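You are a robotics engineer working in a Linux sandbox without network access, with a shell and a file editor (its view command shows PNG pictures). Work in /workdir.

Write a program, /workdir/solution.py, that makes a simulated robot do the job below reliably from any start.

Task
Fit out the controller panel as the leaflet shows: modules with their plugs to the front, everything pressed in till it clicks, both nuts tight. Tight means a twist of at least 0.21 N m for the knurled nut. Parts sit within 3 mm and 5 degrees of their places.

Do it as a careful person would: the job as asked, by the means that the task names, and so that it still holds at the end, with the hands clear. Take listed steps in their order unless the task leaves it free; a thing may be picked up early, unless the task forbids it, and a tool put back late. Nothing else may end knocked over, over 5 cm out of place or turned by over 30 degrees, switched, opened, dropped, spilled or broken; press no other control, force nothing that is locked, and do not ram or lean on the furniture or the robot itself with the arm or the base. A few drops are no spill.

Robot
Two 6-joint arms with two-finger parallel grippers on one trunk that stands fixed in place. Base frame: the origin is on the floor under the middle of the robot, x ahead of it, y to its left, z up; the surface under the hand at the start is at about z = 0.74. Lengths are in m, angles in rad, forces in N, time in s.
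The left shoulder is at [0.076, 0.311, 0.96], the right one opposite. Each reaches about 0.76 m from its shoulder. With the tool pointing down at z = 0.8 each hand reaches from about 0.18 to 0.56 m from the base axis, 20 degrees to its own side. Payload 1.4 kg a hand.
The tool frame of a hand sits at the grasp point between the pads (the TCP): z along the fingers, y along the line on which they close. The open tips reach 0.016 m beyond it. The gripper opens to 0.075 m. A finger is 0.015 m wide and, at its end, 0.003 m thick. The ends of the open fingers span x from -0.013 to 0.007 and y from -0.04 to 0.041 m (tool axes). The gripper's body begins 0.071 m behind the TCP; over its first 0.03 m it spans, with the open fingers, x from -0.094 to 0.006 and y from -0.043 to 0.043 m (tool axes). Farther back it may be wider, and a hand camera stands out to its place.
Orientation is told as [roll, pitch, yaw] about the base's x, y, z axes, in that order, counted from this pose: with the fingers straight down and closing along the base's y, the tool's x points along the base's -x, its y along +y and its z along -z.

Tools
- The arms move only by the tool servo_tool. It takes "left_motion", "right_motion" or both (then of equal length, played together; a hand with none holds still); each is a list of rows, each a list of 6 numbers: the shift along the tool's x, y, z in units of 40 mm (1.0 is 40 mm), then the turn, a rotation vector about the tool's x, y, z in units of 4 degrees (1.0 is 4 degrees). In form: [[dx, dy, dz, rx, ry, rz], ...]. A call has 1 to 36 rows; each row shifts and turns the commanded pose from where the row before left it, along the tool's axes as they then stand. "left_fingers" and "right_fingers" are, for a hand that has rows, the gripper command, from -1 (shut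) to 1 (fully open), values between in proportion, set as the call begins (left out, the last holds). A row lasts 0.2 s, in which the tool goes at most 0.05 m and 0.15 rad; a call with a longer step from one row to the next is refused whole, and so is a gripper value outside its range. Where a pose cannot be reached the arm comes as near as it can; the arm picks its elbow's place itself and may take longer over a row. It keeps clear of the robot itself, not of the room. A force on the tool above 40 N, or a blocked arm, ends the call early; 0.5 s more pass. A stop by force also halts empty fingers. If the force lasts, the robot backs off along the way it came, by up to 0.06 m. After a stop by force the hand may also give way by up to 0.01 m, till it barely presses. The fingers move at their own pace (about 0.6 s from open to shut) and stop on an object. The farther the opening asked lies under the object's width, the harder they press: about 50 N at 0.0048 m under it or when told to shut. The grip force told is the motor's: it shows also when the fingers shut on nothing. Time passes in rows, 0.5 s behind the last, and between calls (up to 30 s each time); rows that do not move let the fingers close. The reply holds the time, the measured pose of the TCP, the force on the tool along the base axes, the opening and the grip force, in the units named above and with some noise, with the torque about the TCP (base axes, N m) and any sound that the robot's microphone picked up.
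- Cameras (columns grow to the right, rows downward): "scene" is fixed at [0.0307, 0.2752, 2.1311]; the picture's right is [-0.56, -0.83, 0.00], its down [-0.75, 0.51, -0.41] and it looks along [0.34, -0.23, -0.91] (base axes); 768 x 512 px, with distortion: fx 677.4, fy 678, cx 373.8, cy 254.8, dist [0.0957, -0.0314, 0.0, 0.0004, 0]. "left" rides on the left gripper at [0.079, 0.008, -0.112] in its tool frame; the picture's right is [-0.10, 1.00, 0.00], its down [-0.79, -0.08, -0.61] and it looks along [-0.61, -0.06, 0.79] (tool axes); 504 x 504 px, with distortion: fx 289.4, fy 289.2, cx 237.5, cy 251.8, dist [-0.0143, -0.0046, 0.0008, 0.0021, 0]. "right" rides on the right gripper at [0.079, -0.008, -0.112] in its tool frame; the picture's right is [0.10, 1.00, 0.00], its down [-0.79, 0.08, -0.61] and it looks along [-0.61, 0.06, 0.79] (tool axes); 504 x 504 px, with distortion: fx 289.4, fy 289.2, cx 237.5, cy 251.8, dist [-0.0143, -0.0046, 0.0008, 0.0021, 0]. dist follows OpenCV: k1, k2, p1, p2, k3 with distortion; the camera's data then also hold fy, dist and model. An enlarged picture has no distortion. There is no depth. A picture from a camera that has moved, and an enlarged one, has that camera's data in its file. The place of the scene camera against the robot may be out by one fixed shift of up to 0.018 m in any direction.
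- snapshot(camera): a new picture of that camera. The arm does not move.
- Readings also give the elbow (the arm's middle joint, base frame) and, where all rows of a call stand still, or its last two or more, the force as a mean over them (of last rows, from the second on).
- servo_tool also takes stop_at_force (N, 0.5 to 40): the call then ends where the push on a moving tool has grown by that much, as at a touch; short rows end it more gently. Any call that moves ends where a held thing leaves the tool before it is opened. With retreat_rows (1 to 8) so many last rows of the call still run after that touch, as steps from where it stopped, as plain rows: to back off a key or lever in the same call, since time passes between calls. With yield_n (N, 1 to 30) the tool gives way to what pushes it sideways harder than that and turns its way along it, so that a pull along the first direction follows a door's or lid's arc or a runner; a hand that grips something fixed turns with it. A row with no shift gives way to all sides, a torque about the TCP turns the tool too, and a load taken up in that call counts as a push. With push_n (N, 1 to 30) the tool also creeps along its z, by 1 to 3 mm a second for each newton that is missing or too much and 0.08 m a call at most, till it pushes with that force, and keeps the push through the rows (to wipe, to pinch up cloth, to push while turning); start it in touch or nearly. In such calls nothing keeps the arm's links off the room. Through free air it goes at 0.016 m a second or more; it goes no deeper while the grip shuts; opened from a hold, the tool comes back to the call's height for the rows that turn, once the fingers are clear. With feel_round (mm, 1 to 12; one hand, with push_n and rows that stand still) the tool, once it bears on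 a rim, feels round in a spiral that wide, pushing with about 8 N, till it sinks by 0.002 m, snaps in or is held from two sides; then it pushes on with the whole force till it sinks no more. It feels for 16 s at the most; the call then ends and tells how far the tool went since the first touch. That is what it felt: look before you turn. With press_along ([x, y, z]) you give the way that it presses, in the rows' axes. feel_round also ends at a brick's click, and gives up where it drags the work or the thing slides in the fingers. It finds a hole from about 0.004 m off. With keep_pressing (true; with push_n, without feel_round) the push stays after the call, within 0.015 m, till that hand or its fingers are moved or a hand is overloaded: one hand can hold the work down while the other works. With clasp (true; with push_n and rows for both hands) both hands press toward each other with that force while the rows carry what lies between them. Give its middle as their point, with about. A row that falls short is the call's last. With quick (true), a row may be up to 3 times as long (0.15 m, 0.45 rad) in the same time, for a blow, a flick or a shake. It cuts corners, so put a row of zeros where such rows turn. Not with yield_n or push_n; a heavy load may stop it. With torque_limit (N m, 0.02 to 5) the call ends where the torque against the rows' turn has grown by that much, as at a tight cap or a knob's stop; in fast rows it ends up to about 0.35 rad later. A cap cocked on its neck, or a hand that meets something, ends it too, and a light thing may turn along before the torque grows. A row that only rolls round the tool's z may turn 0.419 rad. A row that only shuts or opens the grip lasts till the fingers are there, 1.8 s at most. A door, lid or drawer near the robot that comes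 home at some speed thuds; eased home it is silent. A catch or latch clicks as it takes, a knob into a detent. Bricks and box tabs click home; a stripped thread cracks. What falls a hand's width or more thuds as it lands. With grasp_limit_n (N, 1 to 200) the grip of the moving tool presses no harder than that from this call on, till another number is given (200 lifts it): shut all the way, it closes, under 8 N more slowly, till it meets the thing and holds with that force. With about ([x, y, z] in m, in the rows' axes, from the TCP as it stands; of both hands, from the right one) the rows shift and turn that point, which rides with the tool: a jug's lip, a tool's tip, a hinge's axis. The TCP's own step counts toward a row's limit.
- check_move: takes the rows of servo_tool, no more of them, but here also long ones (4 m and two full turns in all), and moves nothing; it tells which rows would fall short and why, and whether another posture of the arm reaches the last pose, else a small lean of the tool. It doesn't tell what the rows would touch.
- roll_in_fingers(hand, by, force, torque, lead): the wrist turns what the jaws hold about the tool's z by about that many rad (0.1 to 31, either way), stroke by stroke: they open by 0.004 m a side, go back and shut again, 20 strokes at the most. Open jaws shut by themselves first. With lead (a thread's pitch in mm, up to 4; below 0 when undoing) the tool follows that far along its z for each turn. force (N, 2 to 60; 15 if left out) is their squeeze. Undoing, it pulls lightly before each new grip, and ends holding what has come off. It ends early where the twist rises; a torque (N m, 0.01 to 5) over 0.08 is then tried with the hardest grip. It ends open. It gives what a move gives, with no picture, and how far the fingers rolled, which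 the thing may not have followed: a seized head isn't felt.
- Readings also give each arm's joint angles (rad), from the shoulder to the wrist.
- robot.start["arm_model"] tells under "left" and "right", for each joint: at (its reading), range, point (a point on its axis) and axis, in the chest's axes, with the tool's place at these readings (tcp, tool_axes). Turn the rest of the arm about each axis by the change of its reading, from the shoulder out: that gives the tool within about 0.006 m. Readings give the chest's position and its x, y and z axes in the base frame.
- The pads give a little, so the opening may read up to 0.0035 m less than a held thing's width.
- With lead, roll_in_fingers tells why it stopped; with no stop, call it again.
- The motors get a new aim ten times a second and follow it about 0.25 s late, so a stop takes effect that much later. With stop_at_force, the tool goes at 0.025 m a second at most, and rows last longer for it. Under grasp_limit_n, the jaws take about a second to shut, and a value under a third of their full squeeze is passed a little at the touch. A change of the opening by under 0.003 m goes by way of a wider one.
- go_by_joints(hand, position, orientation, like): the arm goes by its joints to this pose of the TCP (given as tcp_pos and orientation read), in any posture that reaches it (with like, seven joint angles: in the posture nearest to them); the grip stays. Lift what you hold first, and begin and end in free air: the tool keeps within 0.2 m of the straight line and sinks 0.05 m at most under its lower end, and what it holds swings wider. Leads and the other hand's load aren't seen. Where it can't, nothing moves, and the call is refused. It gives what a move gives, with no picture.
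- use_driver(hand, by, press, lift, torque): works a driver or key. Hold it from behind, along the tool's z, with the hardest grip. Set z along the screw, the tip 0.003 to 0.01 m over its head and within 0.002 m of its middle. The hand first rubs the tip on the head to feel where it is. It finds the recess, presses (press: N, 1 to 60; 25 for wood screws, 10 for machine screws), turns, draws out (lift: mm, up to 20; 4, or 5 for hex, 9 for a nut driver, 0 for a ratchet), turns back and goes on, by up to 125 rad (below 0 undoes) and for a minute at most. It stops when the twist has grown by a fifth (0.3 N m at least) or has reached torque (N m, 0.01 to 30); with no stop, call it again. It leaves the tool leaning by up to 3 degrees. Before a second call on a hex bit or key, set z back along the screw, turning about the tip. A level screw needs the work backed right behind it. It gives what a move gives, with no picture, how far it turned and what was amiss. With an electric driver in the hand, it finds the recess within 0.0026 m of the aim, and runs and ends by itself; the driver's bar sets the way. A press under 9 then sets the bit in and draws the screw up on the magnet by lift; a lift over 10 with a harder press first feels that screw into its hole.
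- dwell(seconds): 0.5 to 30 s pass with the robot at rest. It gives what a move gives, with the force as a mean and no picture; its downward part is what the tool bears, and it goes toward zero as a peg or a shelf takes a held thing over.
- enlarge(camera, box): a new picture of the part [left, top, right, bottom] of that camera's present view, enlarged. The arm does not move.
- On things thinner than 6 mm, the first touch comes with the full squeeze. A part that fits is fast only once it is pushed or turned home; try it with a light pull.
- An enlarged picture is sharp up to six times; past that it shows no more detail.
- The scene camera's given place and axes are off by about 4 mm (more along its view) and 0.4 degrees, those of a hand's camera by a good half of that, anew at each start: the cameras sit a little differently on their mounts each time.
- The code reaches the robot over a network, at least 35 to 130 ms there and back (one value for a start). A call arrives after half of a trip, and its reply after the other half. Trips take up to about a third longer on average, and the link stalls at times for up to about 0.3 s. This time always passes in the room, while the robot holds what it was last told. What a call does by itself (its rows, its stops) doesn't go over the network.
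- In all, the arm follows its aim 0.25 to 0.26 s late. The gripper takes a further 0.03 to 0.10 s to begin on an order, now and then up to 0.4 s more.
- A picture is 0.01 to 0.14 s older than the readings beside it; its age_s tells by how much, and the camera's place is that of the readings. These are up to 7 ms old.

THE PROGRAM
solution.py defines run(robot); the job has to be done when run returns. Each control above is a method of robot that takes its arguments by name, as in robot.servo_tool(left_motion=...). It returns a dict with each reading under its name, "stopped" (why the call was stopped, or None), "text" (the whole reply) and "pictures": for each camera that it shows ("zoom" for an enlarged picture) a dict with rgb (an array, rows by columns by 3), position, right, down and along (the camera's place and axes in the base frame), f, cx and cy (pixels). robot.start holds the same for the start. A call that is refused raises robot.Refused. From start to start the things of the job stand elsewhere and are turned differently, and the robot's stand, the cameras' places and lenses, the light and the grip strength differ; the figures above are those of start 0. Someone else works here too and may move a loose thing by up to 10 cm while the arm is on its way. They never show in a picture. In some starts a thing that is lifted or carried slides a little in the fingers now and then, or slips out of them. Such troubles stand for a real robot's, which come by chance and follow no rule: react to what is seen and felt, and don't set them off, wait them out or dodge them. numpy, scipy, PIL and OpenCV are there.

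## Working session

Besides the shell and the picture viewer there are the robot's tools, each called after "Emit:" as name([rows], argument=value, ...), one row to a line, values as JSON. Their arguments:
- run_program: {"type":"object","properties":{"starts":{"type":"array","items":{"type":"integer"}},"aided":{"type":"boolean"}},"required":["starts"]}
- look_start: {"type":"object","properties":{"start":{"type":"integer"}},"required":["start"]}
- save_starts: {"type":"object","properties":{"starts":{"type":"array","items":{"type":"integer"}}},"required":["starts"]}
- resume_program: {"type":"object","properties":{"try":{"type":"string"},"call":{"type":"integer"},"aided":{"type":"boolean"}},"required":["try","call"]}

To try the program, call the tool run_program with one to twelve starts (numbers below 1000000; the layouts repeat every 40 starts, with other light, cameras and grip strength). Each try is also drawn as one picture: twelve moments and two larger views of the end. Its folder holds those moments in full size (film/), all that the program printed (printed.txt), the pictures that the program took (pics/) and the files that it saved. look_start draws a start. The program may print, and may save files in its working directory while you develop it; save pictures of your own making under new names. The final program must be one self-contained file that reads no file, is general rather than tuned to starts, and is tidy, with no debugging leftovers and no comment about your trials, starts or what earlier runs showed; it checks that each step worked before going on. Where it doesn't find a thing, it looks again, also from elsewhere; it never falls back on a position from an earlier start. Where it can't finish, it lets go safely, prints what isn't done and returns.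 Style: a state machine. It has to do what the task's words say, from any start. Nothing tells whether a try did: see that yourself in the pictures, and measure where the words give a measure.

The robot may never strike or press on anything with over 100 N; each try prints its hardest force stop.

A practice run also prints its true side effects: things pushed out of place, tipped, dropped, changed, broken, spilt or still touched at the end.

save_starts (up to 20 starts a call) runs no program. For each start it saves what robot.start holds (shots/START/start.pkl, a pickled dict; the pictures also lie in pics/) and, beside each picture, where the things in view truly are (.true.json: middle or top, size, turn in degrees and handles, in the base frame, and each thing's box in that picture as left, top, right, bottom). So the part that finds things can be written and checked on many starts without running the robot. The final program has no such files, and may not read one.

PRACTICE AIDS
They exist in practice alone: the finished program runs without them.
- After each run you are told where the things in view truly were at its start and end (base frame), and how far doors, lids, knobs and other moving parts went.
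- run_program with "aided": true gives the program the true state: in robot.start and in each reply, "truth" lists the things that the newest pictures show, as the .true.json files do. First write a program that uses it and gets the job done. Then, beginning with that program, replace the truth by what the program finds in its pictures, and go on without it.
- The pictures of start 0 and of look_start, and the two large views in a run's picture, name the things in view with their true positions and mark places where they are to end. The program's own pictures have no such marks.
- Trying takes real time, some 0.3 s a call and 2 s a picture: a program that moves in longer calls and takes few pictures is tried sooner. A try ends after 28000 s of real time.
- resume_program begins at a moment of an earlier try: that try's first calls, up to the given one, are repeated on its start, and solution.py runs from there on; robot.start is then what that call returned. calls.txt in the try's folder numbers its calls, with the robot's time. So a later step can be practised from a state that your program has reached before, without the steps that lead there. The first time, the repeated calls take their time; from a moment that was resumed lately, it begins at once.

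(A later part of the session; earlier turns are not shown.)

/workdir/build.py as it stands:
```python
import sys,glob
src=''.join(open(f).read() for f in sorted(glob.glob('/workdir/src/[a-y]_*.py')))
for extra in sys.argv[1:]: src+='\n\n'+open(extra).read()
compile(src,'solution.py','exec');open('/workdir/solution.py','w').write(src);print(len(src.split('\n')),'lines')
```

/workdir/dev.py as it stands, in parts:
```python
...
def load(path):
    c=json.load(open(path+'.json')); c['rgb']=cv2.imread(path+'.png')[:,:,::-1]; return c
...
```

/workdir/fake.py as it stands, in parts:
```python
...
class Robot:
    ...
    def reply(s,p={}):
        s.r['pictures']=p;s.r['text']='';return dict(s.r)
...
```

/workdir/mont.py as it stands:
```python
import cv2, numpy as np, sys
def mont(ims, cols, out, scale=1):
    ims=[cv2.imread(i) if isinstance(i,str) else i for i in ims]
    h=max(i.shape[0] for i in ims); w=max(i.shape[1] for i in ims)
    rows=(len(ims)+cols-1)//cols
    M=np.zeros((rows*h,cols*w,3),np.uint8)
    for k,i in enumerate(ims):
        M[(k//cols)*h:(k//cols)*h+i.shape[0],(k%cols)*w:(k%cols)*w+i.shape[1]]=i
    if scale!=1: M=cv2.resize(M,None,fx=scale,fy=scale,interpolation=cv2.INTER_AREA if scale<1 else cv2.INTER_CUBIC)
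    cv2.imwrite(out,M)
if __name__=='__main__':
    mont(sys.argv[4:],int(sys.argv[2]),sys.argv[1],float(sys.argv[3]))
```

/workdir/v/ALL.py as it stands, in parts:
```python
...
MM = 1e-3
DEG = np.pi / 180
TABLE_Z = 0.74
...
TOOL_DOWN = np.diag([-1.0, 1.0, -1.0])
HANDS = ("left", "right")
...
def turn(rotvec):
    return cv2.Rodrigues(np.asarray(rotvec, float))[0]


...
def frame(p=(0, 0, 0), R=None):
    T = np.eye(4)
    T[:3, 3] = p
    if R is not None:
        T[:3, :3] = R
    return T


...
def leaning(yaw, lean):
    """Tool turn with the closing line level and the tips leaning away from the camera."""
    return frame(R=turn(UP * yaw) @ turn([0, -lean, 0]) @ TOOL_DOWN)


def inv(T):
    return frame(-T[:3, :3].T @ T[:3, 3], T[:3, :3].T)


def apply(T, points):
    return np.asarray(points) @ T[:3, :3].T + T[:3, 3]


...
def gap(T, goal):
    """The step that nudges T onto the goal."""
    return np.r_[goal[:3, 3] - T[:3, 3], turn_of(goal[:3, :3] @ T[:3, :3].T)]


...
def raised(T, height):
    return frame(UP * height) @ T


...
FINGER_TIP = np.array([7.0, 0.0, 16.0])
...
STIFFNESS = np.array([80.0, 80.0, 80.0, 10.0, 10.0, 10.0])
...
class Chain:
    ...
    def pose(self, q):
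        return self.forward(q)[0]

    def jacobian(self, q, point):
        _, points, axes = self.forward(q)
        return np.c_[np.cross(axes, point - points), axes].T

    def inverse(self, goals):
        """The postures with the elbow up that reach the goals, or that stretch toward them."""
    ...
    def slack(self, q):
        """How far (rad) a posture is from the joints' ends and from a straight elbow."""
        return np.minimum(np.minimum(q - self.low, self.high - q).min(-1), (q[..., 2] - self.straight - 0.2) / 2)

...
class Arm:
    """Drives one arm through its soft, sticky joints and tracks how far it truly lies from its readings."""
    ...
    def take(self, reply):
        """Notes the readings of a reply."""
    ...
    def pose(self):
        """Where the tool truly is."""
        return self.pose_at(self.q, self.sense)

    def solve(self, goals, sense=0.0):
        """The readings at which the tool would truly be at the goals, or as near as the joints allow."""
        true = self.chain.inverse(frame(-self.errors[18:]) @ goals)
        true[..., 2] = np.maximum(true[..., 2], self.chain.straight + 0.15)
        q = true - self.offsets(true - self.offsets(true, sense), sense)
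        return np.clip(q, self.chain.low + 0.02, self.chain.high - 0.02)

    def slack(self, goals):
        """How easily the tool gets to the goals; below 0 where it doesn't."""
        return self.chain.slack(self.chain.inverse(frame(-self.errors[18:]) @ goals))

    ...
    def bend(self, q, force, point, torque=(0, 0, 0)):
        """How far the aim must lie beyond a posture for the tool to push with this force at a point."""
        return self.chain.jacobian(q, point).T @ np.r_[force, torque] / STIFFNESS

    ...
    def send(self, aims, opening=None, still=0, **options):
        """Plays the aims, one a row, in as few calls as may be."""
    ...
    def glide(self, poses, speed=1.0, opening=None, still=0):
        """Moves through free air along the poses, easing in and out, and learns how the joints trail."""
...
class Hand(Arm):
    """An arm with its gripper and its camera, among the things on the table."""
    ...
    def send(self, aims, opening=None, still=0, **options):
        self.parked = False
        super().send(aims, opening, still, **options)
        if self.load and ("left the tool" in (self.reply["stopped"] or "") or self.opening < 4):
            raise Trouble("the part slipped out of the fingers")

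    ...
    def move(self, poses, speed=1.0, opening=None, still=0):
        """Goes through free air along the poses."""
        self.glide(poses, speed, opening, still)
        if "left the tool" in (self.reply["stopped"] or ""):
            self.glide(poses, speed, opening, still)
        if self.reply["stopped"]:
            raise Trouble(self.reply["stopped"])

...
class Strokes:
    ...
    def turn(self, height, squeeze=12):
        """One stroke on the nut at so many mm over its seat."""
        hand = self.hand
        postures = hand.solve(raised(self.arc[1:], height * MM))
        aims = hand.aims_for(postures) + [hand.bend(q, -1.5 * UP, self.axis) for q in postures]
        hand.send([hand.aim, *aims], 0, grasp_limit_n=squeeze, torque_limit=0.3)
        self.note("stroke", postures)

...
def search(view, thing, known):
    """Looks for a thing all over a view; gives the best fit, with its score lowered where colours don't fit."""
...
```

View /workdir/v/a.png

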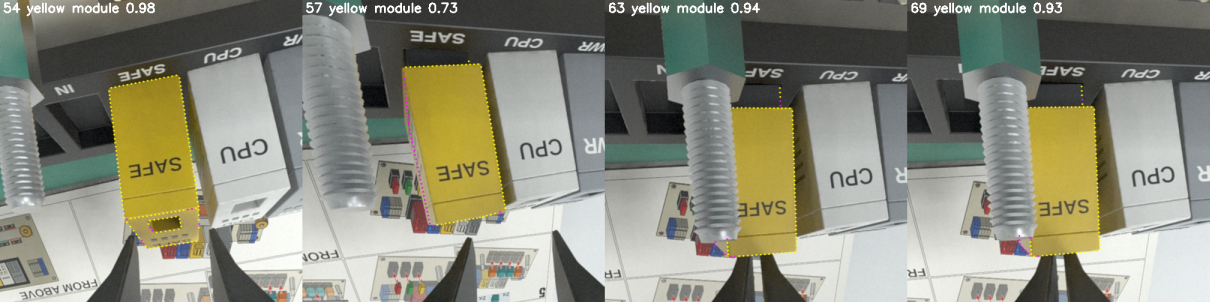

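```bash
cd /workdir; grep -v "   search" runs/011_start0/log.txt | sed -n 176,197p | sed 's/  */ /g; s/ prior.*//' | cut -c1-170; grep -v "   search" runs/011_start0/log.txt | sed -n 20,115p | grep -v fit# | sed 's/  */ /g; s/ prior.*//' | cut -c1-130; python - <<'E'
import pickle,numpy as np
np.set_printoptions(precision=1,suppress=True,linewidth=200)
r=pickle.load(open('runs/011_start0/rec.pkl','rb'))['rec']
for i in range(113,122):
    n,k,a=r[i]
    if n=='servo_tool': print(i+1,len(k['left_motion']),np.array(a['left_tcp_pos'])*1e3,np.degrees(a['left_orientation']),a['left_wrist_force'],a['left_opening'])
E
```

```text
[156 238s] fit#70 panel 0.74/347 d [ 0.1 0.6 -1.5 0.1 0.2 -0.1]
[158 243s] >> servo_tool stopped in row 5 (left hand): the arm was blocked (hand on something outside); the commanded pose is now the measured one stopped in row 5 (left 
[159 246s] >> servo_tool stopped in row 10 (left hand): the arm was blocked (hand on something outside); the commanded pose is now the measured one stopped in row 10 (lef
[161 249s] == check yellow module
[162 249s] fit#71 panel 0.75/381 d [0.4 1.9 1.3 0.3 0. 0.1]
[162 249s] fit#72 yellow module 0.88/120 d [-0.6 -0.5 -0.5 -1.5 3. -1.2]
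[162 249s] off seat [ 0. 0. 4.8 -1.6 9.3 0.3]
[162 249s] == press yellow module
[164 251s] fit#73 panel 0.74/388 d [ 0. -1. -1.4 -0.3 0.1 -0.2]
[166 257s] >> servo_tool stopped in row 5 (left hand): the arm was blocked (hand on something outside); the commanded pose is now the measured one stopped in row 5 (left 
[167 260s] >> servo_tool stopped in row 10 (left hand): the arm was blocked (hand on something outside); the commanded pose is now the measured one stopped in row 10 (lef
[169 262s] == check yellow module
[170 262s] fit#74 panel 0.78/505 d [ 0.9 1.5 1.3 -0.1 0. 0.4]
[170 262s] fit#75 yellow module 0.61/108 d [-2.1 2.3 7.8 5.4 1. -3.8]
[170 262s] off seat [-2. 2. 11.6 4.4 8.5 -3.2]
[170 262s] == choose yellow module
[170 262s] == plan yellow module
[170 262s] left lean 65 from -73 to -90 tip [-0. -9. 47.] skew 20 stand [360. 0. 740. 0. 0. 0.] cost 10.8
[170 262s] == approach yellow module
[172 270s] fit#76 yellow module 0.24/44 d [ 6.1 1.7 7.6 -0.4 0.5 0.3]
[172 270s] == look_around yellow module
[174 276s] fit#77 panel 0.69/395 d [-5.5 -0.8 -1.9 0.3 0.3 -0.8]
[32 52s] == pick grey module
[38 59s] opening 27.7 hold vs plan [ 1.1 -0.4 1.2 -0.4 -0.3 -0.2]
[38 59s] == carry grey module
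[38 59s] left lean 40 to -0 tip [ 1. 0. 43.] skew 0 seat dz 0 cost 0.0
[38 59s] == hover grey module
[42 64s] == land grey module
[44 67s] in place [-0.4 0.1 6.7 0.1 -0.2 0.1]
[44 67s] miss [-0.4 -0. -3.2 0.1 -0.2 0. ] F [ 3.2 -2.7 4.7]
[44 67s] == push grey module
[45 69s] >> servo_tool None heard: snap
[45 69s] read [-2.2 3.9 -2.1 0.9 0.3 0.1] hardest 14.5
[45 69s] == let_go grey module
[48 74s] == check grey module
[49 74s] off seat [-0.3 -0. 0.5 0.2 0.3 -0.2]
[49 74s] == fitted grey module
[49 74s] == choose grey module
[49 74s] == plan white module
[49 74s] left lean 60 from 0 to -0 tip [-1. 0. 47.] skew 20 seat dz 6 cost 8.1
[49 74s] == approach white module
[51 77s] == pick white module
[57 84s] opening 27.7 hold vs plan [ 3.4 -0.2 1.5 -0.5 0.9 -0.1]
[57 84s] == carry white module
[57 84s] left lean 61 to -0 tip [-5. -0. 45.] skew 0 seat dz 6 cost 3.5
[57 84s] == hover white module
[61 90s] == land white module
[63 93s] in place [-0.2 0.3 8.8 4.5 -0. 0.2]
[63 93s] miss [-0.1 0.3 -1.2 -0. 0. 0.2] F [ 1.7 -1.7 3.4]
[63 93s] == push white module
[65 95s] in place [ 0.8 0.5 5.1 4.9 -0.8 0.7]
[65 95s] read [-0.5 1.9 3.1 5.3 -0.5 0.4] hardest 11.3
[65 95s] == let_go white module
[68 99s] == check white module
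[69 99s] off seat [ 0.6 -0. 4.8 5.9 -0.4 -0.1]
[69 99s] == press white module
[73 108s] >> servo_tool stopped in row 5 (left hand): the arm was blocked (hand on something outside); the commanded pose is now t
[74 112s] >> servo_tool stopped in row 11 (left hand): the arm was blocked (hand on something outside); the commanded pose is now 
[76 114s] == check white module
[77 114s] off seat [-1.8 -2. 3.3 -2.8 2.6 -0.2]
[77 114s] == press white module
[81 122s] >> servo_tool stopped in row 5 (left hand): the arm was blocked (hand on something outside); the commanded pose is now t
[83 125s] == check white module
[84 125s] off seat [-0.5 0.1 0.8 -0.3 0.2 0.3]
[84 125s] == fitted white module
[84 125s] == choose white module
[84 125s] == plan yellow module
[84 125s] left lean 50 from -7 to -0 tip [ 3. 0. 50.] skew 0 seat dz 6 cost 4.0
[84 125s] == approach yellow module
[86 129s] == pick yellow module
[91 137s] == plan yellow module
[91 137s] left lean 50 from -8 to -0 tip [ 3. 0. 50.] skew 0 seat dz 6 cost 4.0
[91 137s] == approach yellow module
[93 139s] == pick yellow module
[100 147s] opening 27.4 hold vs plan [-1.5 -1. 0.7 -0.9 0.4 0.1]
[100 147s] == carry yellow module
[100 147s] left lean 51 to -0 tip [ 4. 0. 49.] skew 0 seat dz 6 cost 3.5
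[100 147s] == hover yellow module
[104 153s] == land yellow module
115 9 [613.9  42.6 820.5] [  9.3 -48.7   2.8] [0.6, 0.2, 1.4] 0.0
117 11 [621.3  42.8 815.2] [  9.1 -50.6   3.6] [0.4, -0.7, 4.5] 0.0
118 5 [627.3  49.6 815.2] [ 10.4 -53.    4.5] [2.6, -1.4, -0.3] 0.0
119 10 [627.5  55.3 813.4] [ 12.1 -53.8   4.2] [2.4, -1.7, -0.9] 0.0
120 2 [625.4  56.7 811.3] [ 12.2 -53.8   4.2] [7.5, -4.8, -0.5] 0.0
121 4 [618.7  62.3 822.8] [ 14.6 -52.6   2.7] [0.7, 0.1, -2.3] 0.04
```

```bash
cd /workdir; cat > an5.py <<'E'
import pickle,sys
exec(open('dev.py').read())
np.set_printoptions(precision=1,suppress=True,linewidth=200)
R=pickle.load(open(f'runs/{sys.argv[1]}/rec.pkl','rb'));r=R['rec'];L=R['looks']
class Rb: start=R['start']
arm=Arm(Rb,sys.argv[2])
for i in map(int,sys.argv[3:]):
    l=L[i];call=l['pics'][0][0];tool=l['others'][0][1];true=inv(l['pose'])@tool
    j=max(k for k in range(call) if r[k][0]=='servo_tool');arm.take(r[j][2]);read=arm.chain.pose(arm.q)
    print(i,l['name'],'call',call,'tip in panel',apply(true,FINGER_TIP*MM)/MM)
    tip0=apply(read,FINGER_TIP*MM)
    for k in range(call,call+4):
        if r[k][0]=='servo_tool': arm.take(r[k][2]);print('   ',k+1,'tip moved',(apply(arm.chain.pose(arm.q),FINGER_TIP*MM)-tip0)/MM,'F',r[k][2][sys.argv[2]+'_wrist_force'])
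E
cat dev.py; python an5.py 011_start0 left 55 58 61 64; grep -n "== press" -A1 runs/011_start0/log.txt | grep fit | head -2 | cut -c1-60
```

```text
import json, pickle, glob, os, time, sys
_src=''.join(open(f).read() for f in sorted(glob.glob('/workdir/src/[a-y]_*.py')))
exec(compile(_src,'ALL','exec'))
open('/workdir/v/ALL.py','w').write(_src)
from mont import mont
np.set_printoptions(precision=2,suppress=True,linewidth=200)
def load(path):
    c=json.load(open(path+'.json')); c['rgb']=cv2.imread(path+'.png')[:,:,::-1]; return c
def overlay(pic,items,scale=1,gain=1.0):
    im=np.clip(255*(pic.rgb[:,:,::-1]/255)**gain,0,255).astype(np.uint8).copy()
    if scale!=1: im=cv2.resize(im,None,fx=scale,fy=scale,interpolation=cv2.INTER_CUBIC)
    for it in items:
        shape,pose=it[:2]; others=it[2] if len(it)>2 else ()
        o=Outline(pic,shape,pose,others)
        if not len(o): continue
        o.measure(3,1.0); m,w=o.match(pose,1.8)
        for p,ww in zip(o.pixels,w):
            cv2.circle(im,tuple((((p+.5)*scale-.5)*16).round().astype(int).tolist()),14,(0,255,255) if ww>.3 else (255,0,255),-1,cv2.LINE_AA,4)
    return im
def pr(T): return np.r_[T[:3,3]*1e3,turn_of(T[:3,:3])/DEG]
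def mmdeg(v): return np.r_[v[:3]*1e3,v[3:]/DEG]
def firmness(*a): return np.linalg.inv(doubt_of(*a))
55 panel call 116 tip in panel [43.8  7.2 81.9]
    117 tip moved [ 7.9  0.3 -5.1] F [0.4, -0.7, 4.5]
    118 tip moved [14.4  7.6 -4.7] F [2.6, -1.4, -0.3]
    119 tip moved [14.7 13.7 -6.3] F [2.4, -1.7, -0.9]
    120 tip moved [12.6 15.2 -8.4] F [7.5, -4.8, -0.5]
58 panel call 124 tip in panel [47.4  3.4 89.2]
    125 tip moved [ -1.3   1.3 -16.9] F [-1.5, -0.2, 4.1]
    126 tip moved [  1.7  -1.5 -17. ] F [1.5, -2.1, 0.2]
    127 tip moved [  1.9   3.1 -18.2] F [1.7, -0.8, 1.8]
    128 tip moved [  0.5   3.9 -20.1] F [3.7, -2.9, 0.5]
61 panel call 132 tip in panel [ 47.8   3.9 100.4]
    133 tip moved [ -3.7   0.9 -30.2] F [0.2, -1.6, 3.5]
    134 tip moved [  0.2  -0.7 -28.5] F [1.1, -1.6, 1.3]
    135 tip moved [ -0.3  -0.4 -28.6] F [1.8, -0.2, 0.6]
    136 tip moved [ -1.2  -0.1 -29.4] F [4.2, -3.5, 0.0]
64 panel call 140 tip in panel [ 50.5  -0.5 108.2]
    141 tip moved [ -6.3   8.1 -37.5] F [1.6, -2.6, 4.2]
    142 tip moved [ -2.2   8.  -35.7] F [1.4, -1.7, -0.1]
    143 tip moved [ -2.6   7.9 -36.5] F [1.1, -1.7, -0.5]
    144 tip moved [ -3.1   8.4 -38. ] F [-0.4, -0.2, -0.2]
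101-[71 103s]    fit#32 panel 0.87/285 d [-0.7 -1.5 -1.2 -0.
109-[79 117s]    fit#35 panel 0.89/299 d [-0.2  0.3 -0.2  0.
```

```bash
cd /workdir; python - <<'E'
import pickle,numpy as np
np.set_printoptions(precision=0,suppress=True,linewidth=200)
R=pickle.load(open('runs/011_start0/rec.pkl','rb'));r=R['rec']
ev=[(f['call'],f"{f['name']:14s} lag {(f['aim']-f['q'])*1e3} sense {f['sense']}") for f in R['fix'] if f['side']=='left' and 45<f['call']<150]
ev+=[(i+1,'STOP') for i,x in enumerate(r[:150]) if x[2].get('stopped')]
for e in sorted(ev): print(*e)
print(r[72][2]['text'][:900])
E
```

```text
49 panel          lag [ -2. -22. -13.  10.   2.  -6.] sense [ 0. -1. -1.  1.  1.  1.]
51 white module   lag [-1. 18. -5. -8. -4. -4.] sense [-1.  1. -1. -1. -1. -1.]
53 white module   lag [ 0. 21. -8.  3. -4.  2.] sense [-0.  1.  1. -1. -1. -1.]
59 panel          lag [  6.  12.  -3. -19.  11.   3.] sense [ 1. -1.  1. -1.  1.  1.]
61 panel          lag [  5.   7.  -8. -32.   5.   8.] sense [ 1.  1. -1. -1.  1.  1.]
69 panel          lag [ -2. -21.  -5.   4.   4.  -1.] sense [ 0. -1. -1.  1. -0. -0.]
71 panel          lag [ 4. 12.  8. -7.  9.  5.] sense [ 1.  1. -1.  1.  1.  1.]
73 STOP
74 STOP
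77 panel          lag [  0. -21. -15. -23.  14.   1.] sense [-1. -1. -0.  1. -1. -1.]
79 panel          lag [  7.  17.   9. -45.  20.  10.] sense [ 1.  1. -1.  1. -1.  1.]
81 STOP
84 panel          lag [  2. -25.  -9. -22.  22.   3.] sense [ 1. -1. -1.  1. -1.  0.]
86 yellow module  lag [ -4. -21.  92. -95. -16.  11.] sense [-1. -1.  1. -1. -1. -1.]
88 yellow module  lag [ -4. -45.  96. -99.  -9.  17.] sense [-1. -1.  1. -1. -1. -1.]
93 yellow module  lag [  4. -19.  62. -64.  -4.  24.] sense [ 1. -1.  1. -0.  0.  0.]
95 yellow module  lag [ -4. -15.  67. -78.  -1.  25.] sense [-1.  1.  1. -1.  0.  1.]
102 panel          lag [  3.  -4.  34. -73.  36.   8.] sense [ 1. -1. -1.  1.  1.  1.]
104 panel          lag [  6.  10.   1. -52.  31.  -4.] sense [ 1.  1.  1. -1.  1. -1.]
114 panel          lag [ -3. -29.  -0. -29.  36.   1.] sense [ 0. -1.  1.  1. -1. -0.]
116 panel          lag [  8.  12.  -1. -25.  31.  14.] sense [ 1.  1. -1.  1.  1.  1.]
118 STOP
119 STOP
122 panel          lag [  1. -24.  -8. -25.  11.   5.] sense [-1. -1.  1.  1.  1. -0.]
124 panel          lag [  6.   8.  19. -46.  17.  10.] sense [ 1.  1. -1.  1. -1.  1.]
126 STOP
127 STOP
130 panel          lag [  4. -47. -13.  26.  49.   4.] sense [-0. -1.  1.  1. -1. -0.]
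132 panel          lag [  1.  20. -10. -20.  15.  11.] sense [-1. -1. -1.  1. -1.  1.]
134 STOP
135 STOP
138 panel          lag [  6. -60.  -4.   1.  56.   6.] sense [-1.  1. -1.  1. -1.  1.]
140 panel          lag [  4.  12.  20. -35.  17.  13.] sense [ 0. -1. -1.  1.  1.  1.]
142 STOP
143 STOP
146 panel          lag [  1. -56.  -8.  24.  42.   4.] sense [ 1. -1. -1.  1. -1.  1.]
148 panel          lag [  1.  17.   7. -34.   7.   9.] sense [-1. -1. -1.  1. -1.  1.]
150 STOP
t: 108.1
left_tcp_pos: [0.6341, 0.0593, 0.8135]
left_orientation: [0.094, -1.023, 0.389]
left_wrist_force: [3.9, -3.7, 0.7]
left_wrist_torque: [-0.02, -0.16, 0.05]
left_opening: 0.0
left_finger_force: 38.6
left_joint angles: [0.567, 1.208, 0.0, 0.838, 0.426, 2.417, 0.698]
left_elbow: [0.2851, 0.1571, 1.0538]
right_tcp_pos: [0.2099, -0.4199, 0.8984]
right_orientation: [-0.002, 0.164, -0.911]
right_wrist_force: [0.4, 0.4, -0.4]
right_wrist_torque: [0.0, 0.03, 0.01]
right_opening: 0.0749
right_finger_force: 0.0
right_joint angles: [-0.738, 0.073, 0.0, 2.124, 1.105, 1.545, 0.171]
right_elbow: [0.0889, -0.3269, 1.2229]
left joints allow a turn about the tool's z of: [0.698, -1.396]
chest position: [-0.0001, 0.0, 0.96]
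chest axes: [[1.0, 0.0, 0.0], [0.0, 1.0, 0.0], [0.0, 0.0, 1.0]]
stops so far: 1
stopped in row 5 (left hand): the arm was blocked (hand on something outside); the commanded pose
```

```bash
cd /workdir; cat > an6.py <<'E'
import pickle,sys
exec(open('dev.py').read())
np.set_printoptions(precision=2,suppress=True,linewidth=200)
def series(run,side):
    R=pickle.load(open(f'runs/{run}/rec.pkl','rb'));r=R['rec']
    class Rb: start=R['start']
    arm=Arm(Rb,side);cmd=arm.chain.pose(arm.q);out=[];stops=0
    for i,(n,k,a) in enumerate(r):
        if n!='servo_tool': continue
        arm.take(a)
        if side+'_motion' not in k: continue
        for row in k[side+'_motion']: cmd=cmd@frame(np.array(row[:3])*.04,turn(np.array(row[3:])*4*DEG))
        if a['stopped']: cmd=arm.chain.pose(arm.q);stops+=1
        aim=arm.chain.inverse(cmd);W=np.r_[a[side+'_wrist_force'],a[side+'_wrist_torque']]
        J=arm.chain.jacobian(arm.q,arm.chain.pose(arm.q)[:3,3])
        out.append((i+1,stops,(aim-arm.q)*1e3,-J.T@W/STIFFNESS*1e3,arm.chain.slack(arm.q),[x for x in a if 'mean' in x],W,arm.q.copy(),J))
    return out
if __name__=='__main__':
  for run in ('010_start1','011_start1','011_start17'):
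    o=[x for x in series(run,'left') if x[1]==0]
    A=np.array([x[2] for x in o]);B=np.array([x[3] for x in o]);print(run,len(o))
    for j in range(6):
        p=np.polyfit(A[:,j],B[:,j],1);print('  j',j,p,'res',np.std(B[:,j]-np.polyval(p,A[:,j])).round(1),'range',A[:,j].std().round(1))
  for x in series('011_start0','left'):
    if 60<x[0]<135: print(x[0],x[1],x[2].round(0),(x[3]-x[2]).round(0))
E
python an6.py
```

```text
010_start1 32
  j 0 [0.53 0.01] res 4.1 range 4.6
  j 1 [0.73 1.39] res 11.0 range 26.8
  j 2 [0.79 3.65] res 11.4 range 13.3
  j 3 [ 0.1 16.4] res 70.6 range 27.2
  j 4 [ 0.22 -0.42] res 13.7 range 8.1
  j 5 [0.5  1.39] res 8.5 range 4.8
011_start1 106
  j 0 [1.25 0.75] res 5.5 range 4.7
  j 1 [-0.18  1.59] res 9.0 range 12.7
  j 2 [ 0.63 -3.94] res 14.1 range 11.4
  j 3 [ -3.06 -12.  ] res 89.8 range 18.9
  j 4 [-0.43  3.07] res 17.6 range 10.4
  j 5 [ 1.4 -3.1] res 15.7 range 11.0
011_start17 65
  j 0 [0.69 3.14] res 4.0 range 5.5
  j 1 [-0.27  8.18] res 11.0 range 12.3
  j 2 [0.69 4.32] res 16.7 range 8.5
  j 3 [-1.7  13.59] res 112.5 range 8.2
  j 4 [ 0.17 -2.12] res 11.4 range 4.1
  j 5 [1.44 4.09] res 14.7 range 9.4
62 0 [-4. 32. 11. 18. -4. -2.] [-2. -4. 12. 64. 10. -4.]
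64 0 [ -6.  70.  27.  73. -27.   4.] [  2. -12.  -4. -23. -21.  11.]
66 0 [ -1.  -8.  -2. -14.   1.  -4.] [ 1. 12.  7. 33.  4.  2.]
67 0 [-3. -7. -7.  2.  1. -1.] [ 3.  7. 11. 18. 10. -2.]
68 0 [ -2. -21.  -5.   4.   4.  -1.] [  3.   8.  -5. -37.  -0.  -2.]
70 0 [ 4. 12.  8. -7.  9.  5.] [  0.  -5.  -4.  18. -18.  -1.]
72 0 [ -5.  39.  15.  38. -19.  -0.] [ 11. -13.  -8. -72. -47.  14.]
73 1 [ 0. -0.  0.  0.  0.  0.] [-14.  17.  21. 118.  34. -33.]
74 2 [ 0. -0.  0.  0.  0.  0.] [ -5.   7.  12.  77.  20. -26.]
75 2 [ -0.  -2.  -1. -19.  13.  -3.] [-4. 14. 14. 84. -0. -7.]
76 2 [  0. -21. -15. -23.  14.   1.] [  2.   7.   4. -15. -13.   1.]
78 2 [  7.  17.   9. -44.  20.  10.] [ -2. -11.  -8.  35. -43.  -1.]
80 2 [ -5.  50. -12.  30.  -6.  -1.] [ -5. -10.  40.  67.  -7.  -9.]
81 3 [ 0. -0.  0.  0.  0.  0.] [ -3.   8.  11.  67.  10. -19.]
82 3 [  1.  -7.   5. -38.  25.   1.] [ -5.  10.  -1.  57. -19.  -4.]
83 3 [  2. -26.  -9. -22.  22.   3.] [  0.  14.   2.  10. -12.  -3.]
85 3 [ -4. -21.  92. -95. -16.  11.] [  7.  36. -84. 107.  14. -17.]
87 3 [ -4. -45.  96. -99.  -9.  17.] [  3.  48. -87. 155.   1. -14.]
89 3 [ -0. -20.  85. -93.  -4.  27.] [ -2.  40. -65. 180.   6. -26.]
90 3 [  4. -47.  79. -89.   3.  28.] [ -1.  51. -68. 157. -16. -17.]
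91 3 [  2. -65.  72. -72.  -3.  18.] [  1.  55. -82.  35.   0. -17.]
92 3 [  4. -19.  62. -64.  -4.  24.] [  0.  23. -57.  90. -12. -19.]
94 3 [ -4. -15.  67. -78.  -1.  25.] [  3.  21. -62.  99.   4. -25.]
96 3 [ -4. -14.  68. -79.  -2.  25.] [  6.  27. -57. 117.  -1. -23.]
97 3 [ -3. -15.  68. -76.  -5.  26.] [  5.  30. -60.  93.   9. -27.]
98 3 [ -2. -17.  71. -77.  -3.  27.] [  3.  29. -69.  58.   5. -35.]
99 3 [ -3. -77.  84. -95.  -3.  24.] [  5.  56. -96.  75. -15. -20.]
101 3 [  3.  -4.  34. -73.  36.   9.] [  7.  12. -31.  70. -53.   3.]
103 3 [  6.  10.   1. -52.  31.  -4.] [ -7.  -4.   5.  78. -26.   4.]
105 3 [-4. 52. 23. -6. 18.  4.] [ -7.   7.  20. 139.  -2. -13.]
107 3 [-4. 50.  6. 15. 16. -4.] [ -3.  -9.  23.  85. -10.  -3.]
109 3 [-5. 93. 21. 54. -0.  8.] [-11.   2.  34.  73. -14.  -3.]
111 3 [-4.  7.  4. -3. 19.  3.] [  2.   6.  14. 104.   1.  -8.]
112 3 [ -4.   7.   5. -17.  22.   2.] [ -1.   1.  14. 139.   8. -17.]
113 3 [ -3. -29.  -0. -29.  36.   1.] [  1.  18.  -4.  32. -20.  -6.]
115 3 [  8.  12.  -1. -25.  31.  14.] [ -6.  -1.   8.  43. -39.  -4.]
117 3 [ 2. 50. 16. 25. -1.  7.] [ -6. -15.   7.  45. -16. -13.]
118 4 [ 0. -0.  0.  0.  0.  0.] [ -1.   5.  10.  63.  11. -15.]
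119 5 [ 0. -0.  0.  0.  0.  0.] [ -4.   0.   7.  58.  19. -19.]
120 5 [  2.  -1.   2. -14.  23.   6.] [-14.  13.  25. 170.  39. -31.]
121 5 [  1. -24.  -8. -25.  11.   5.] [ 1.  9.  0. 15.  1. -7.]
123 5 [  6.   8.  19. -46.  17.  10.] [ -7.  -0. -14.  58. -24.  -9.]
125 5 [-4. 47.  3. 12.  4.  5.] [ -2. -18.  11.  15. -25.  -2.]
126 6 [ 0. -0.  0.  0.  0.  0.] [ -9.   8.  11.  63.  19. -20.]
127 7 [ 0. -0.  0.  0.  0.  0.] [  1.  19.  16.  70. -12. -15.]
128 7 [  1.  -5.   3. -22.  25.   5.] [-10.  17.  15. 118.   6. -21.]
129 7 [  4. -47. -12.  26.  49.   4.] [-7. 13.  0. -8. 10. -3.]
131 7 [  1.  20. -10. -20.  15.  11.] [ -1. -22.   2. -35. -28.  -1.]
133 7 [ 1. 35. -1.  2.  4. -1.] [-12.  -7.  19.  52.  -1.  -2.]
134 8 [ 0. -0.  0.  0.  0.  0.] [ -7.  14.  13.  58.   9. -12.]
```

```bash
cd /workdir; cat > x3.py <<'E'

def run(robot):
    np.set_printoptions(precision=0, suppress=True, linewidth=200)
    hand = Hand(robot, "left", [])
    out = open("log.txt", "w")
    A = frame((0.40, 0.12, 0.86)) @ leaning(0, 30 * DEG)
    hand.move([A], 1, 0)
    qa = hand.solve(A)
    def cycle(tag):
        lags = []
        for s in (1, -1, 1, -1):
            hand.send([qa + s * 0.06 * f for f in (-0.5, 0, 0.5, 1)], still=3)
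            lags.append((hand.aim - hand.q) * 1e3)
        print(tag, "rest", np.mean(lags[1:3], 0), np.mean(lags[2:], 0), "width", (lags[2] - lags[3]) / 2, file=out, flush=True)
    def extra(r):
        print("   ", " | ".join(l for l in r["text"].split("\n") if not l.startswith(("right", "chest"))), file=out, flush=True)
    cycle("base")
    for trial in range(3):
        B = frame((0.36, 0.05 * trial, TABLE_Z + 0.012)) @ leaning(0, 45 * DEG)
        hand.move([raised(B, 0.04), B], 0.4)
        q = hand.solve(raised(B, -0.01))
        hand.send([q + hand.bend(q, (2 * f, 0, -34 * f), B[:3, 3]) for f in np.linspace(0.1, 1, 8)])
        extra(hand.reply)
        hand.glide([raised(B, 0.04), A], 0.6)
        cycle("after stop")
        T = hand.chain.pose(qa)
        r = robot.go_by_joints(hand="left", position=T[:3, 3].tolist(), orientation=Rotation.from_matrix(T[:3, :3] @ TOOL_DOWN).as_euler("xyz").tolist(), like=np.insert(qa, 2, 0).tolist())
        t = hand.reply["t"]; hand.take(r); hand.aim = qa.copy()
        extra(r); print("    took", r["t"] - t, "lag", (hand.aim - hand.q) * 1e3, file=out)
        cycle("after go_by_joints")
    extra(robot.check_move(left_motion=[[0, 0, 1, 0, 0, 0]]))
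    extra(robot.check_move(left_motion=[[0, 0, 20, 0, 0, 0]]))
E
python build.py x3.py
```

```text
2108 lines
```

Emit:
run_program(starts=[0])

```text
start 0: the program ran to its end; ended at 90 s after 43 calls; force stops 1, the hardest at 40 N; side effects: none; picture: runs/012_start0/film.png
truly, at the start (base frame, m): hold-down bar middle [0.667, -0.255, 0.754], turned -88.0 degrees; power module middle [0.552, 0.254, 0.772], turned -73.0 degrees; processor module middle [0.749, 0.301, 0.772], turned -110.0 degrees; safety module middle [0.672, 0.421, 0.772], turned -97.0 degrees; input module middle [0.653, 0.296, 0.772], turned -75.0 degrees; output module middle [0.612, 0.355, 0.772], turned -103.0 degrees; terminal plug middle [0.48, 0.363, 0.754], turned -90.0 degrees; terminal plug middle [0.48, 0.287, 0.754], turned -90.0 degrees; terminal plug middle [0.48, 0.401, 0.754], turned -90.0 degrees; terminal plug middle [0.48, 0.325, 0.754], turned -90.0 degrees; terminal plug middle [0.48, 0.249, 0.754], turned -90.0 degrees; plug-in relay middle [0.459, -0.154, 0.76], turned -67.0 degrees; plug-in relay middle [0.382, -0.127, 0.76], turned -108.0 degrees; plug-in relay middle [0.455, -0.246, 0.76], turned -84.0 degrees; plug-in relay middle [0.4, -0.228, 0.76], turned -112.0 degrees; blade fuse middle [0.565, -0.225, 0.759], turned -90.0 degrees
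truly, at the end (base frame, m): hold-down bar middle [0.667, -0.255, 0.754], turned -88.0 degrees; power module middle [0.552, 0.254, 0.772], turned -73.0 degrees; processor module middle [0.749, 0.301, 0.772], turned -110.0 degrees; safety module middle [0.672, 0.421, 0.772], turned -97.0 degrees; input module middle [0.653, 0.296, 0.772], turned -75.0 degrees; output module middle [0.612, 0.355, 0.772], turned -103.0 degrees; terminal plug middle [0.48, 0.363, 0.754], turned -90.0 degrees; terminal plug middle [0.48, 0.287, 0.754], turned -90.0 degrees; terminal plug middle [0.48, 0.401, 0.754], turned -90.0 degrees; terminal plug middle [0.48, 0.325, 0.754], turned -90.0 degrees; terminal plug middle [0.48, 0.249, 0.754], turned -90.0 degrees; plug-in relay middle [0.459, -0.154, 0.76], turned -67.0 degrees; plug-in relay middle [0.382, -0.127, 0.76], turned -108.0 degrees; plug-in relay middle [0.455, -0.246, 0.76], turned -84.0 degrees; plug-in relay middle [0.4, -0.228, 0.76], turned -112.0 degrees; blade fuse middle [0.565, -0.225, 0.759], turned -90.0 degrees
```

```bash
cd /workdir; cut -c1-900 runs/012_start0/log.txt | sed 's/left_//g; s/wrist_//g' | sed -E 's/tcp_pos.*elbow: \[[^]]*\]//'
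```

```text
base rest [-1.  1. -1.  0. -0.  0.] [-1. -2.  1. -2. -1. -3.] width [ 6. 16.  4.  9.  6. 11.]
    t: 16.3 |  | left joints allow a turn about the tool's z of: [2.793, -1.222] | stops so far: 1, the hardest at 40 N | stopped in row 3 (left hand): the force on the tool passed its limit at 40 N (the readings are from after the stop); the commanded pose is now the measured one
after stop rest [ -6.  -6.   1. -11.  -6.  -4.] [-6. -3. -2. -9. -8. -5.] width [ 6. 11.  4.  9.  6.  5.]
    t: 28.4 |  | stops so far: 1, the hardest at 40 N
    took 0.7999999999999972 lag [ 3. 14.  3. 14.  4.  8.]
after go_by_joints rest [-0. -6.  3. -1.  0. -3.] [-2. -4.  2.  0.  1. -1.] width [ 5. 10. 10. 10.  6.  8.]
    t: 42.7 |  | left joints allow a turn about the tool's z of: [0.524, -1.396] | stops so far: 1, the hardest at 40 N
after stop rest [-3. -0. -5.  1. -2. -1.] [-2.  2. -5. -2. -1. -1.] width [ 5. 12.  2. 16.  5.  9.]
    t: 55.2 |  | stops so far: 1, the hardest at 40 N
    took 0.9000000000000057 lag [ 7. 11. 10.  8. 11. 12.]
after go_by_joints rest [ 1. -0. -6.  6.  0.  4.] [ 2. -1. -7.  7.  1.  6.] width [ 5. 15.  1. 16.  8. 10.]
    t: 69.0 |  | left joints allow a turn about the tool's z of: [0.175, -1.396] | stops so far: 1, the hardest at 40 N
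after stop rest [ 1. -2.  2. -4. -0. -3.] [ 1. -5.  5. -4.  2. -0.] width [ 4. 15.  6.  9.  5.  5.]
    t: 81.2 |  | stops so far: 1, the hardest at 40 N
    took 0.9000000000000057 lag [ 5. 11. 10.  7.  6.  8.]
after go_by_joints rest [ 4. -4. -1.  3.  4.  3.] [ 2. -2. -1.  3.  3.  5.] width [ 5. 11.  2. 17.  6.  8.]
    every row is in reach
    left hand would fall short: row 1 (row 1: the arm is stretched; short by 0.443 m and 0.0 rad; no clear posture reaches the last pose from here)
```

```bash
cd /workdir; cat > an7.py <<'E'
import pickle,sys,glob
exec(open('dev.py').read())
import re
ok=[];bad=[]
for f in sorted(glob.glob('runs/0[01][019]_start*/rec.pkl')):
  try: R=pickle.load(open(f,'rb'));r=R['rec']
  except Exception as e: continue
  for side in HANDS:
    class Rb: start=R['start']
    arm=Arm(Rb,side);cmd=arm.chain.pose(arm.q);stops=0
    for i,(n,k,a) in enumerate(r):
        if n!='servo_tool' or side+'_motion' not in k: continue
        before=arm.chain.pose(arm.q);arm.take(a);now=arm.chain.pose(arm.q);gs=[]
        for row in k[side+'_motion']:
            cmd=cmd@frame(np.array(row[:3])*.04,turn(np.array(row[3:])*4*DEG));g=gap(now,cmd);gs.append((np.linalg.norm(g[:3])*1e3,np.linalg.norm(g[3:])/DEG))
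        if a['stopped']:
            if 'blocked' in a['stopped']:
                m=int(re.search(r'row (\d+)',a['stopped']).group(1));bad.append((f[5:17],i+1,stops,m,len(gs),np.round(gs[max(0,m-2):m],1).tolist()))
            cmd=now;stops+=1
        elif gs[-1][0]>95 or gs[-1][1]>14: ok.append((round(gs[-1][0]),round(gs[-1][1],1),stops))
print(sorted(ok)[-25:]);print(sorted(ok,key=lambda x:x[1])[-10:])
for b in bad:
    if b[2]<2: print(b)
E
python an7.py
```

```text
[(108, np.float64(17.0), 0), (108, np.float64(17.1), 0), (109, np.float64(16.3), 0), (110, np.float64(15.8), 0), (110, np.float64(16.1), 0), (110, np.float64(16.2), 0), (110, np.float64(16.4), 0), (110, np.float64(16.7), 0), (110, np.float64(16.8), 0), (111, np.float64(16.5), 0), (111, np.float64(16.7), 0), (111, np.float64(16.8), 0), (111, np.float64(17.0), 0), (111, np.float64(17.1), 0), (112, np.float64(16.0), 1), (112, np.float64(16.3), 0), (112, np.float64(16.7), 0), (112, np.float64(16.8), 0), (113, np.float64(16.5), 0), (113, np.float64(17.1), 1), (120, np.float64(18.2), 1), (120, np.float64(18.9), 0), (124, np.float64(18.8), 0), (124, np.float64(18.9), 1), (125, np.float64(20.2), 0)]
[(111, np.float64(17.0), 0), (113, np.float64(17.1), 1), (105, np.float64(17.1), 0), (108, np.float64(17.1), 0), (111, np.float64(17.1), 0), (120, np.float64(18.2), 1), (124, np.float64(18.8), 0), (124, np.float64(18.9), 1), (120, np.float64(18.9), 0), (125, np.float64(20.2), 0)]
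('009_start1/r', 138, 1, 2, 2, [[141.3, 22.2], [152.0, 24.0]])
('009_start10/', 256, 0, 2, 2, [[134.3, 21.5], [144.7, 23.3]])
('009_start10/', 136, 0, 2, 2, [[126.2, 19.9], [137.5, 21.8]])
('009_start6/r', 255, 0, 2, 2, [[143.3, 23.3], [154.5, 25.3]])
('009_start6/r', 138, 1, 2, 2, [[136.5, 21.1], [146.8, 22.8]])
('010_start1/r', 70, 0, 5, 5, [[110.9, 18.4], [129.1, 21.3]])
('010_start1/r', 126, 1, 5, 5, [[107.4, 16.9], [126.0, 19.8]])
('011_start0/r', 73, 0, 5, 5, [[110.4, 20.0], [130.1, 23.0]])
('011_start0/r', 74, 1, 11, 11, [[125.7, 21.3], [123.1, 20.7]])
```

```bash
cd /workdir; show(){ grep -v "   search" runs/$1/log.txt | awk -v a=$2 -v b=$3 '{n=substr($1,2)+0} n>=a && n<=b' | grep -v "== land\|== adjust\|== push" | sed 's/  */ /g; s/ prior.*//; s/ the commanded.*//' | cut -c1-${4:-130}; }; declare -f show > show.sh; show 011_start1 44 76; echo; show 011_start1 128 142 | grep -v fit
```

```text
[45 68s] == check steel bar
[46 68s] fit#19 panel 0.91/387 d [-0.1 0.7 0.5 -0. -0.1 0. ]
[46 68s] fit#20 steel bar 0.98/127 d [-0.4 0.6 -0.2 0.2 0.3 0.3]
[46 68s] off seat [-0.4 0.6 -0.2 0.2 0.3 0.3]
[46 68s] == fitted steel bar
[46 68s] == choose steel bar
[46 68s] == plan brass nut
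[46 68s] right lean 50 from 74 to 46 tip [1. 2. 3.] skew 0 seat dz 7 cost 0.9
[46 68s] == approach brass nut
[48 72s] fit#21 brass nut 0.95/49 d [-0.2 -3.7 -3.3 -0.4 0.2 1.1]
[48 72s] == pick brass nut
[50 74s] fit#22 brass nut 0.85/122 d [-0.4 -2.1 0.7 -0.6 0.1 -3.6]
[54 79s] fit#23 brass nut 0.72/56 d [ 0. -0.3 -2.4 -3.7 1.2 0. ]
[54 79s] opening 25.2 hold vs plan [ -0.5 -2.6 -0.7 -3.9 0.5 -15. ]
[54 79s] == carry brass nut
[54 79s] right lean 54 to 31 tip [-0. 4. 4.] skew 0 seat dz 7 cost 0.2
[54 79s] == hover brass nut
[56 84s] fit#24 brass nut 0.93/21 d [-0. -0. -2.4 -0.5 0.9 -0. ]
[56 84s] fit#25 panel 0.93/407 d [ 0.9 -1. 1.8 -0. 0.6 0. ]
[58 85s] fit#26 panel 0.97/321 d [-0.3 1.8 0.2 0. -0.1 0. ]
[58 85s] fit#27 brass nut 0.67/48 d [ 0. -0. -1.2 -0.3 0.6 0. ]
[60 88s] fit#28 panel 0.95/277 d [ 0.1 -0. -0.9 -0. -0.1 -0.1]
[60 88s] fit#29 brass nut 0.76/59 d [ 0.2 0.2 0.1 -0.5 0.5 0. ]
[60 88s] in place [-0.7 -1.1 14.4 -0.7 1. 0. ]
[60 88s] miss [-0.7 -1.1 -1.6 -0.1 0.5 0.6] F [1.5 3.1 3.4]
[62 90s] fit#30 panel 0.95/254 d [-0.7 -0.2 -2.9 -0.2 -0. -0.1]
[62 90s] fit#31 brass nut 0.77/61 d [ 0.3 0.3 0.5 -0.9 1.4 0. ]
[62 90s] in place [ 4. 3.1 14.9 0.4 1.1 0. ]
[64 93s] fit#32 panel 0.92/267 d [-1.4 0.8 -2.7 -0.2 0. -0.3]
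[64 93s] fit#33 brass nut 0.66/63 d [ 0. 0.1 -0.5 0.2 -0.6 0. ]
[64 93s] in place [ 5.7 3.5 11.5 1.2 0.2 0. ]
[64 93s] read [ 4.4 4.3 8.8 0.9 0.2 -0. ] hardest 10.1
[66 97s] fit#34 panel 0.96/270 d [ 1.2 -0.4 -1.5 -0. -0.2 -0.2]
[66 97s] fit#35 brass nut 0.68/61 d [ 0. 0.1 0.1 0.2 -0.5 0. ]
[66 97s] in place [-0.7 0.8 14.6 -0.4 0.9 -0. ]
[66 97s] miss [-1. 0.6 -1.4 0.4 -0.2 0. ] F [2.9 2.8 6.6]
[68 99s] fit#36 panel 0.95/246 d [ 0.4 -0.8 -3.2 -0.3 -0. -0.7]
[68 99s] fit#37 brass nut 0.78/60 d [ 0.2 0.2 0.5 -0.8 1. 0. ]
[68 99s] in place [ 3.1 3.8 15.1 0.2 0.8 0. ]
[70 102s] fit#38 panel 0.94/259 d [ 0.9 -0.2 -2.1 -0.1 -0.1 -0.3]
[70 102s] fit#39 brass nut 0.66/59 d [-0. 0.1 -0.5 0.2 -0.5 0. ]
[70 102s] in place [ 3.9 3.7 14.6 0.3 0.4 -0. ]
[70 102s] read [ 4.8 3.5 12.5 0.2 0.3 -0. ] hardest 10.1
[72 105s] fit#40 panel 0.94/261 d [ 1. -0.7 -1.8 -0.1 -0.1 -0.2]
[72 105s] fit#41 brass nut 0.72/61 d [-0. 0.1 0.1 0.1 -0.4 0. ]
[72 105s] in place [-0.5 1. 14.6 -0.9 1.4 -0. ]
[72 105s] miss [-0.9 0.6 -1.4 -0. 0.1 0. ] F [0. 1.1 4.2]
[74 107s] fit#42 panel 0.95/256 d [ 0.4 -1. -2.5 -0.2 -0. -0.1]
[74 107s] fit#43 brass nut 0.62/60 d [-0.1 0.1 0. 0.2 -0.3 0. ]
[74 107s] in place [ 4. 4.6 14.7 0.5 -0.1 0. ]
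[76 110s] fit#44 panel 0.93/289 d [-2.7 1.1 -2.7 -0.2 0.2 0.1]
[76 110s] fit#45 brass nut 0.74/59 d [-0.1 0.1 0.2 -0.1 0.2 0. ]
[76 110s] in place [ 8.3 1.6 11.7 0.7 -0.3 0. ]
[76 110s] read [ 5.7 2.7 8.9 0.5 -0.1 0. ] hardest 10.1

[128 183s] in place [-1.3 -0.4 15. -0.5 0.6 -0. ]
[128 183s] miss [-1.2 -0.4 -1.3 -0.1 0.1 0.1] F [0.5 0. 3.7]
[130 185s] in place [ 3. 3.8 15.1 1.3 -1. 0. ]
[132 188s] in place [ 5. 3.6 15.1 1.8 -1.5 0. ]
[132 188s] read [ 5.8 3.3 12.7 1.6 -1.5 -0. ] hardest 10.0
[134 191s] in place [-0.1 0.4 15.2 -0.6 0.5 -0. ]
[134 191s] miss [ 0.1 0.5 -1.1 -0.2 -0.1 -0. ] F [-1.2 -0.1 4.7]
[136 193s] in place [ 4.4 4.6 15.1 1.2 -1.2 -0. ]
[138 196s] in place [ 6.5 5.1 12.2 2.4 -2.1 -0. ]
[138 196s] read [ 6.6 4.2 9.8 2. -2.2 -0. ] hardest 10.0
[140 200s] in place [ 0.2 -0.7 15. -0.3 0.5 0. ]
[140 200s] miss [ 0.4 -0.6 -1.3 0.1 -0.1 -0.1] F [0.1 0.7 4.7]
[142 202s] in place [ 4.3 3.3 15. 1.5 -1.2 0. ]
```

```bash
cd /workdir; for s in 1 6 7 10 12 17 18; do echo "--- $s"; grep -v "fit#" runs/011_start$s/log.txt | awk '/== plan brass/{f=1} /== reach_nut/{f=0} f' | sed 's/  */ /g; s/\[ /[/g' | awk '/lean/ && !/from/{printf "\n%s %s%s h%s: ", $3,$4,$5,$7} /== hover/{printf "| "} /== land/{m="L"} /== push/{m="p"} /in place/{gsub(/\[/,"",$5); if(m=="L") printf "(%s,%s,%s)", $5,$6,$7; else printf ">%s ", $7}'; echo; done | cut -c1-900
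```

```text
--- 1

right lean54 h31: | (-0.7,-1.1,14.4)>14.9 >11.5 (-0.7,0.8,14.6)>15.1 >14.6 (-0.5,1.,14.6)>14.7 >11.7 (1.2,0.4,15.)>14.5 >11.5 (-0.3,2.3,14.8)>15.1 >11.6 (-0.4,-1.5,14.6)>15. >14.6 (1.1,1.5,14.7)>14.9 >11.6 (0.9,-0.2,14.8)>15.2 >11.5 (1.8,2.,14.9)>15.1 >15.3 | (-2.7,1.4,14.9)(0.,-1.1,15.)>15.1 >15.2 (-1.3,-0.4,15.)>15.1 >15.1 (-0.1,0.4,15.2)>15.1 >12.2 (0.2,-0.7,15.)>15. >15.1 (-0.4,0.7,15.3)>15. >15.2 (-0.3,-0.5,15.2)>15.1 >15. (-0.1,0.2,15.3)>15.1 >15.2 (-1.3,-0.7,15.)>15.1 >15.2 | (-1.8,-0.9,9.3)>5.6 
right lean41 h1: | (3.,0.,17.7)(-3.2,-0.4,8.1)>8. 
--- 6

right lean65 h15: | (-2.4,-2.8,13.5)>13.6 >13.7 (0.8,1.7,13.9)>11.3 >11.5 (-0.8,-0.2,14.1)>13.6 >11.7 (2.3,2.1,14.6)>11.8 >12.3 (0.4,0.8,14.9)>14.9 >12.8 (4.,-0.8,15.)>12.6 >13.1 (0.8,2.1,15.5)>15.9 >13.6 (4.5,0.1,16.)>13.5 >13.6 (4.7,1.6,16.6)>14.6 >15. | (-1.,0.9,15.8)(2.6,0.6,9.4)>6.4 
right lean32 h-0: | (3.4,1.9,17.2)(-0.9,0.3,7.2)>7.3 
--- 7

right lean54 h15: | (None,,)| (-1.2,0.3,14.7)> > (1.4,-2.1,14.9)(-2.4,1.2,14.4)> > (None,,)| (None,,)| (-3.1,-0.8,6.7)>6.7 
right lean28 h15: | (0.8,-0.7,17.7)>17.8 >17.8 (-0.3,-0.9,17.7)>17.7 >7.5 
--- 10

right lean50 h30: | (-1.3,2.2,13.4)>13.7 >13.9 (-1.,-1.5,13.6)>4.7 
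right lean27 h0: | (-0.9,-0.1,7.6)>7.6 
--- 12

right lean51 h30: | (-2.4,3.8,13.5)>14. >14.3 (-0.9,-0.1,12.7)>5.4 
right lean31 h-0: | (-0.8,0.1,6.8)>6.5 
--- 17

right lean50 h30: | (-1.2,-0.9,11.8)>4.6 
right lean25 h30: | (3.,-2.,16.7)(0.1,-0.5,7.7)>6.8 
--- 18

right lean53 h30: | (0.2,-0.3,8.1)>6.4 
right lean31 h0: | (1.2,-1.6,17.4)>17.4 >17.5 (0.1,-0.4,17.5)>17.5 >17.6 (-1.8,-0.1,8.)>7.8 
```

```bash
cd /workdir; python ov.py 011_start1 23 27 29 35 s.6 n4
```

```text
(no output)
```

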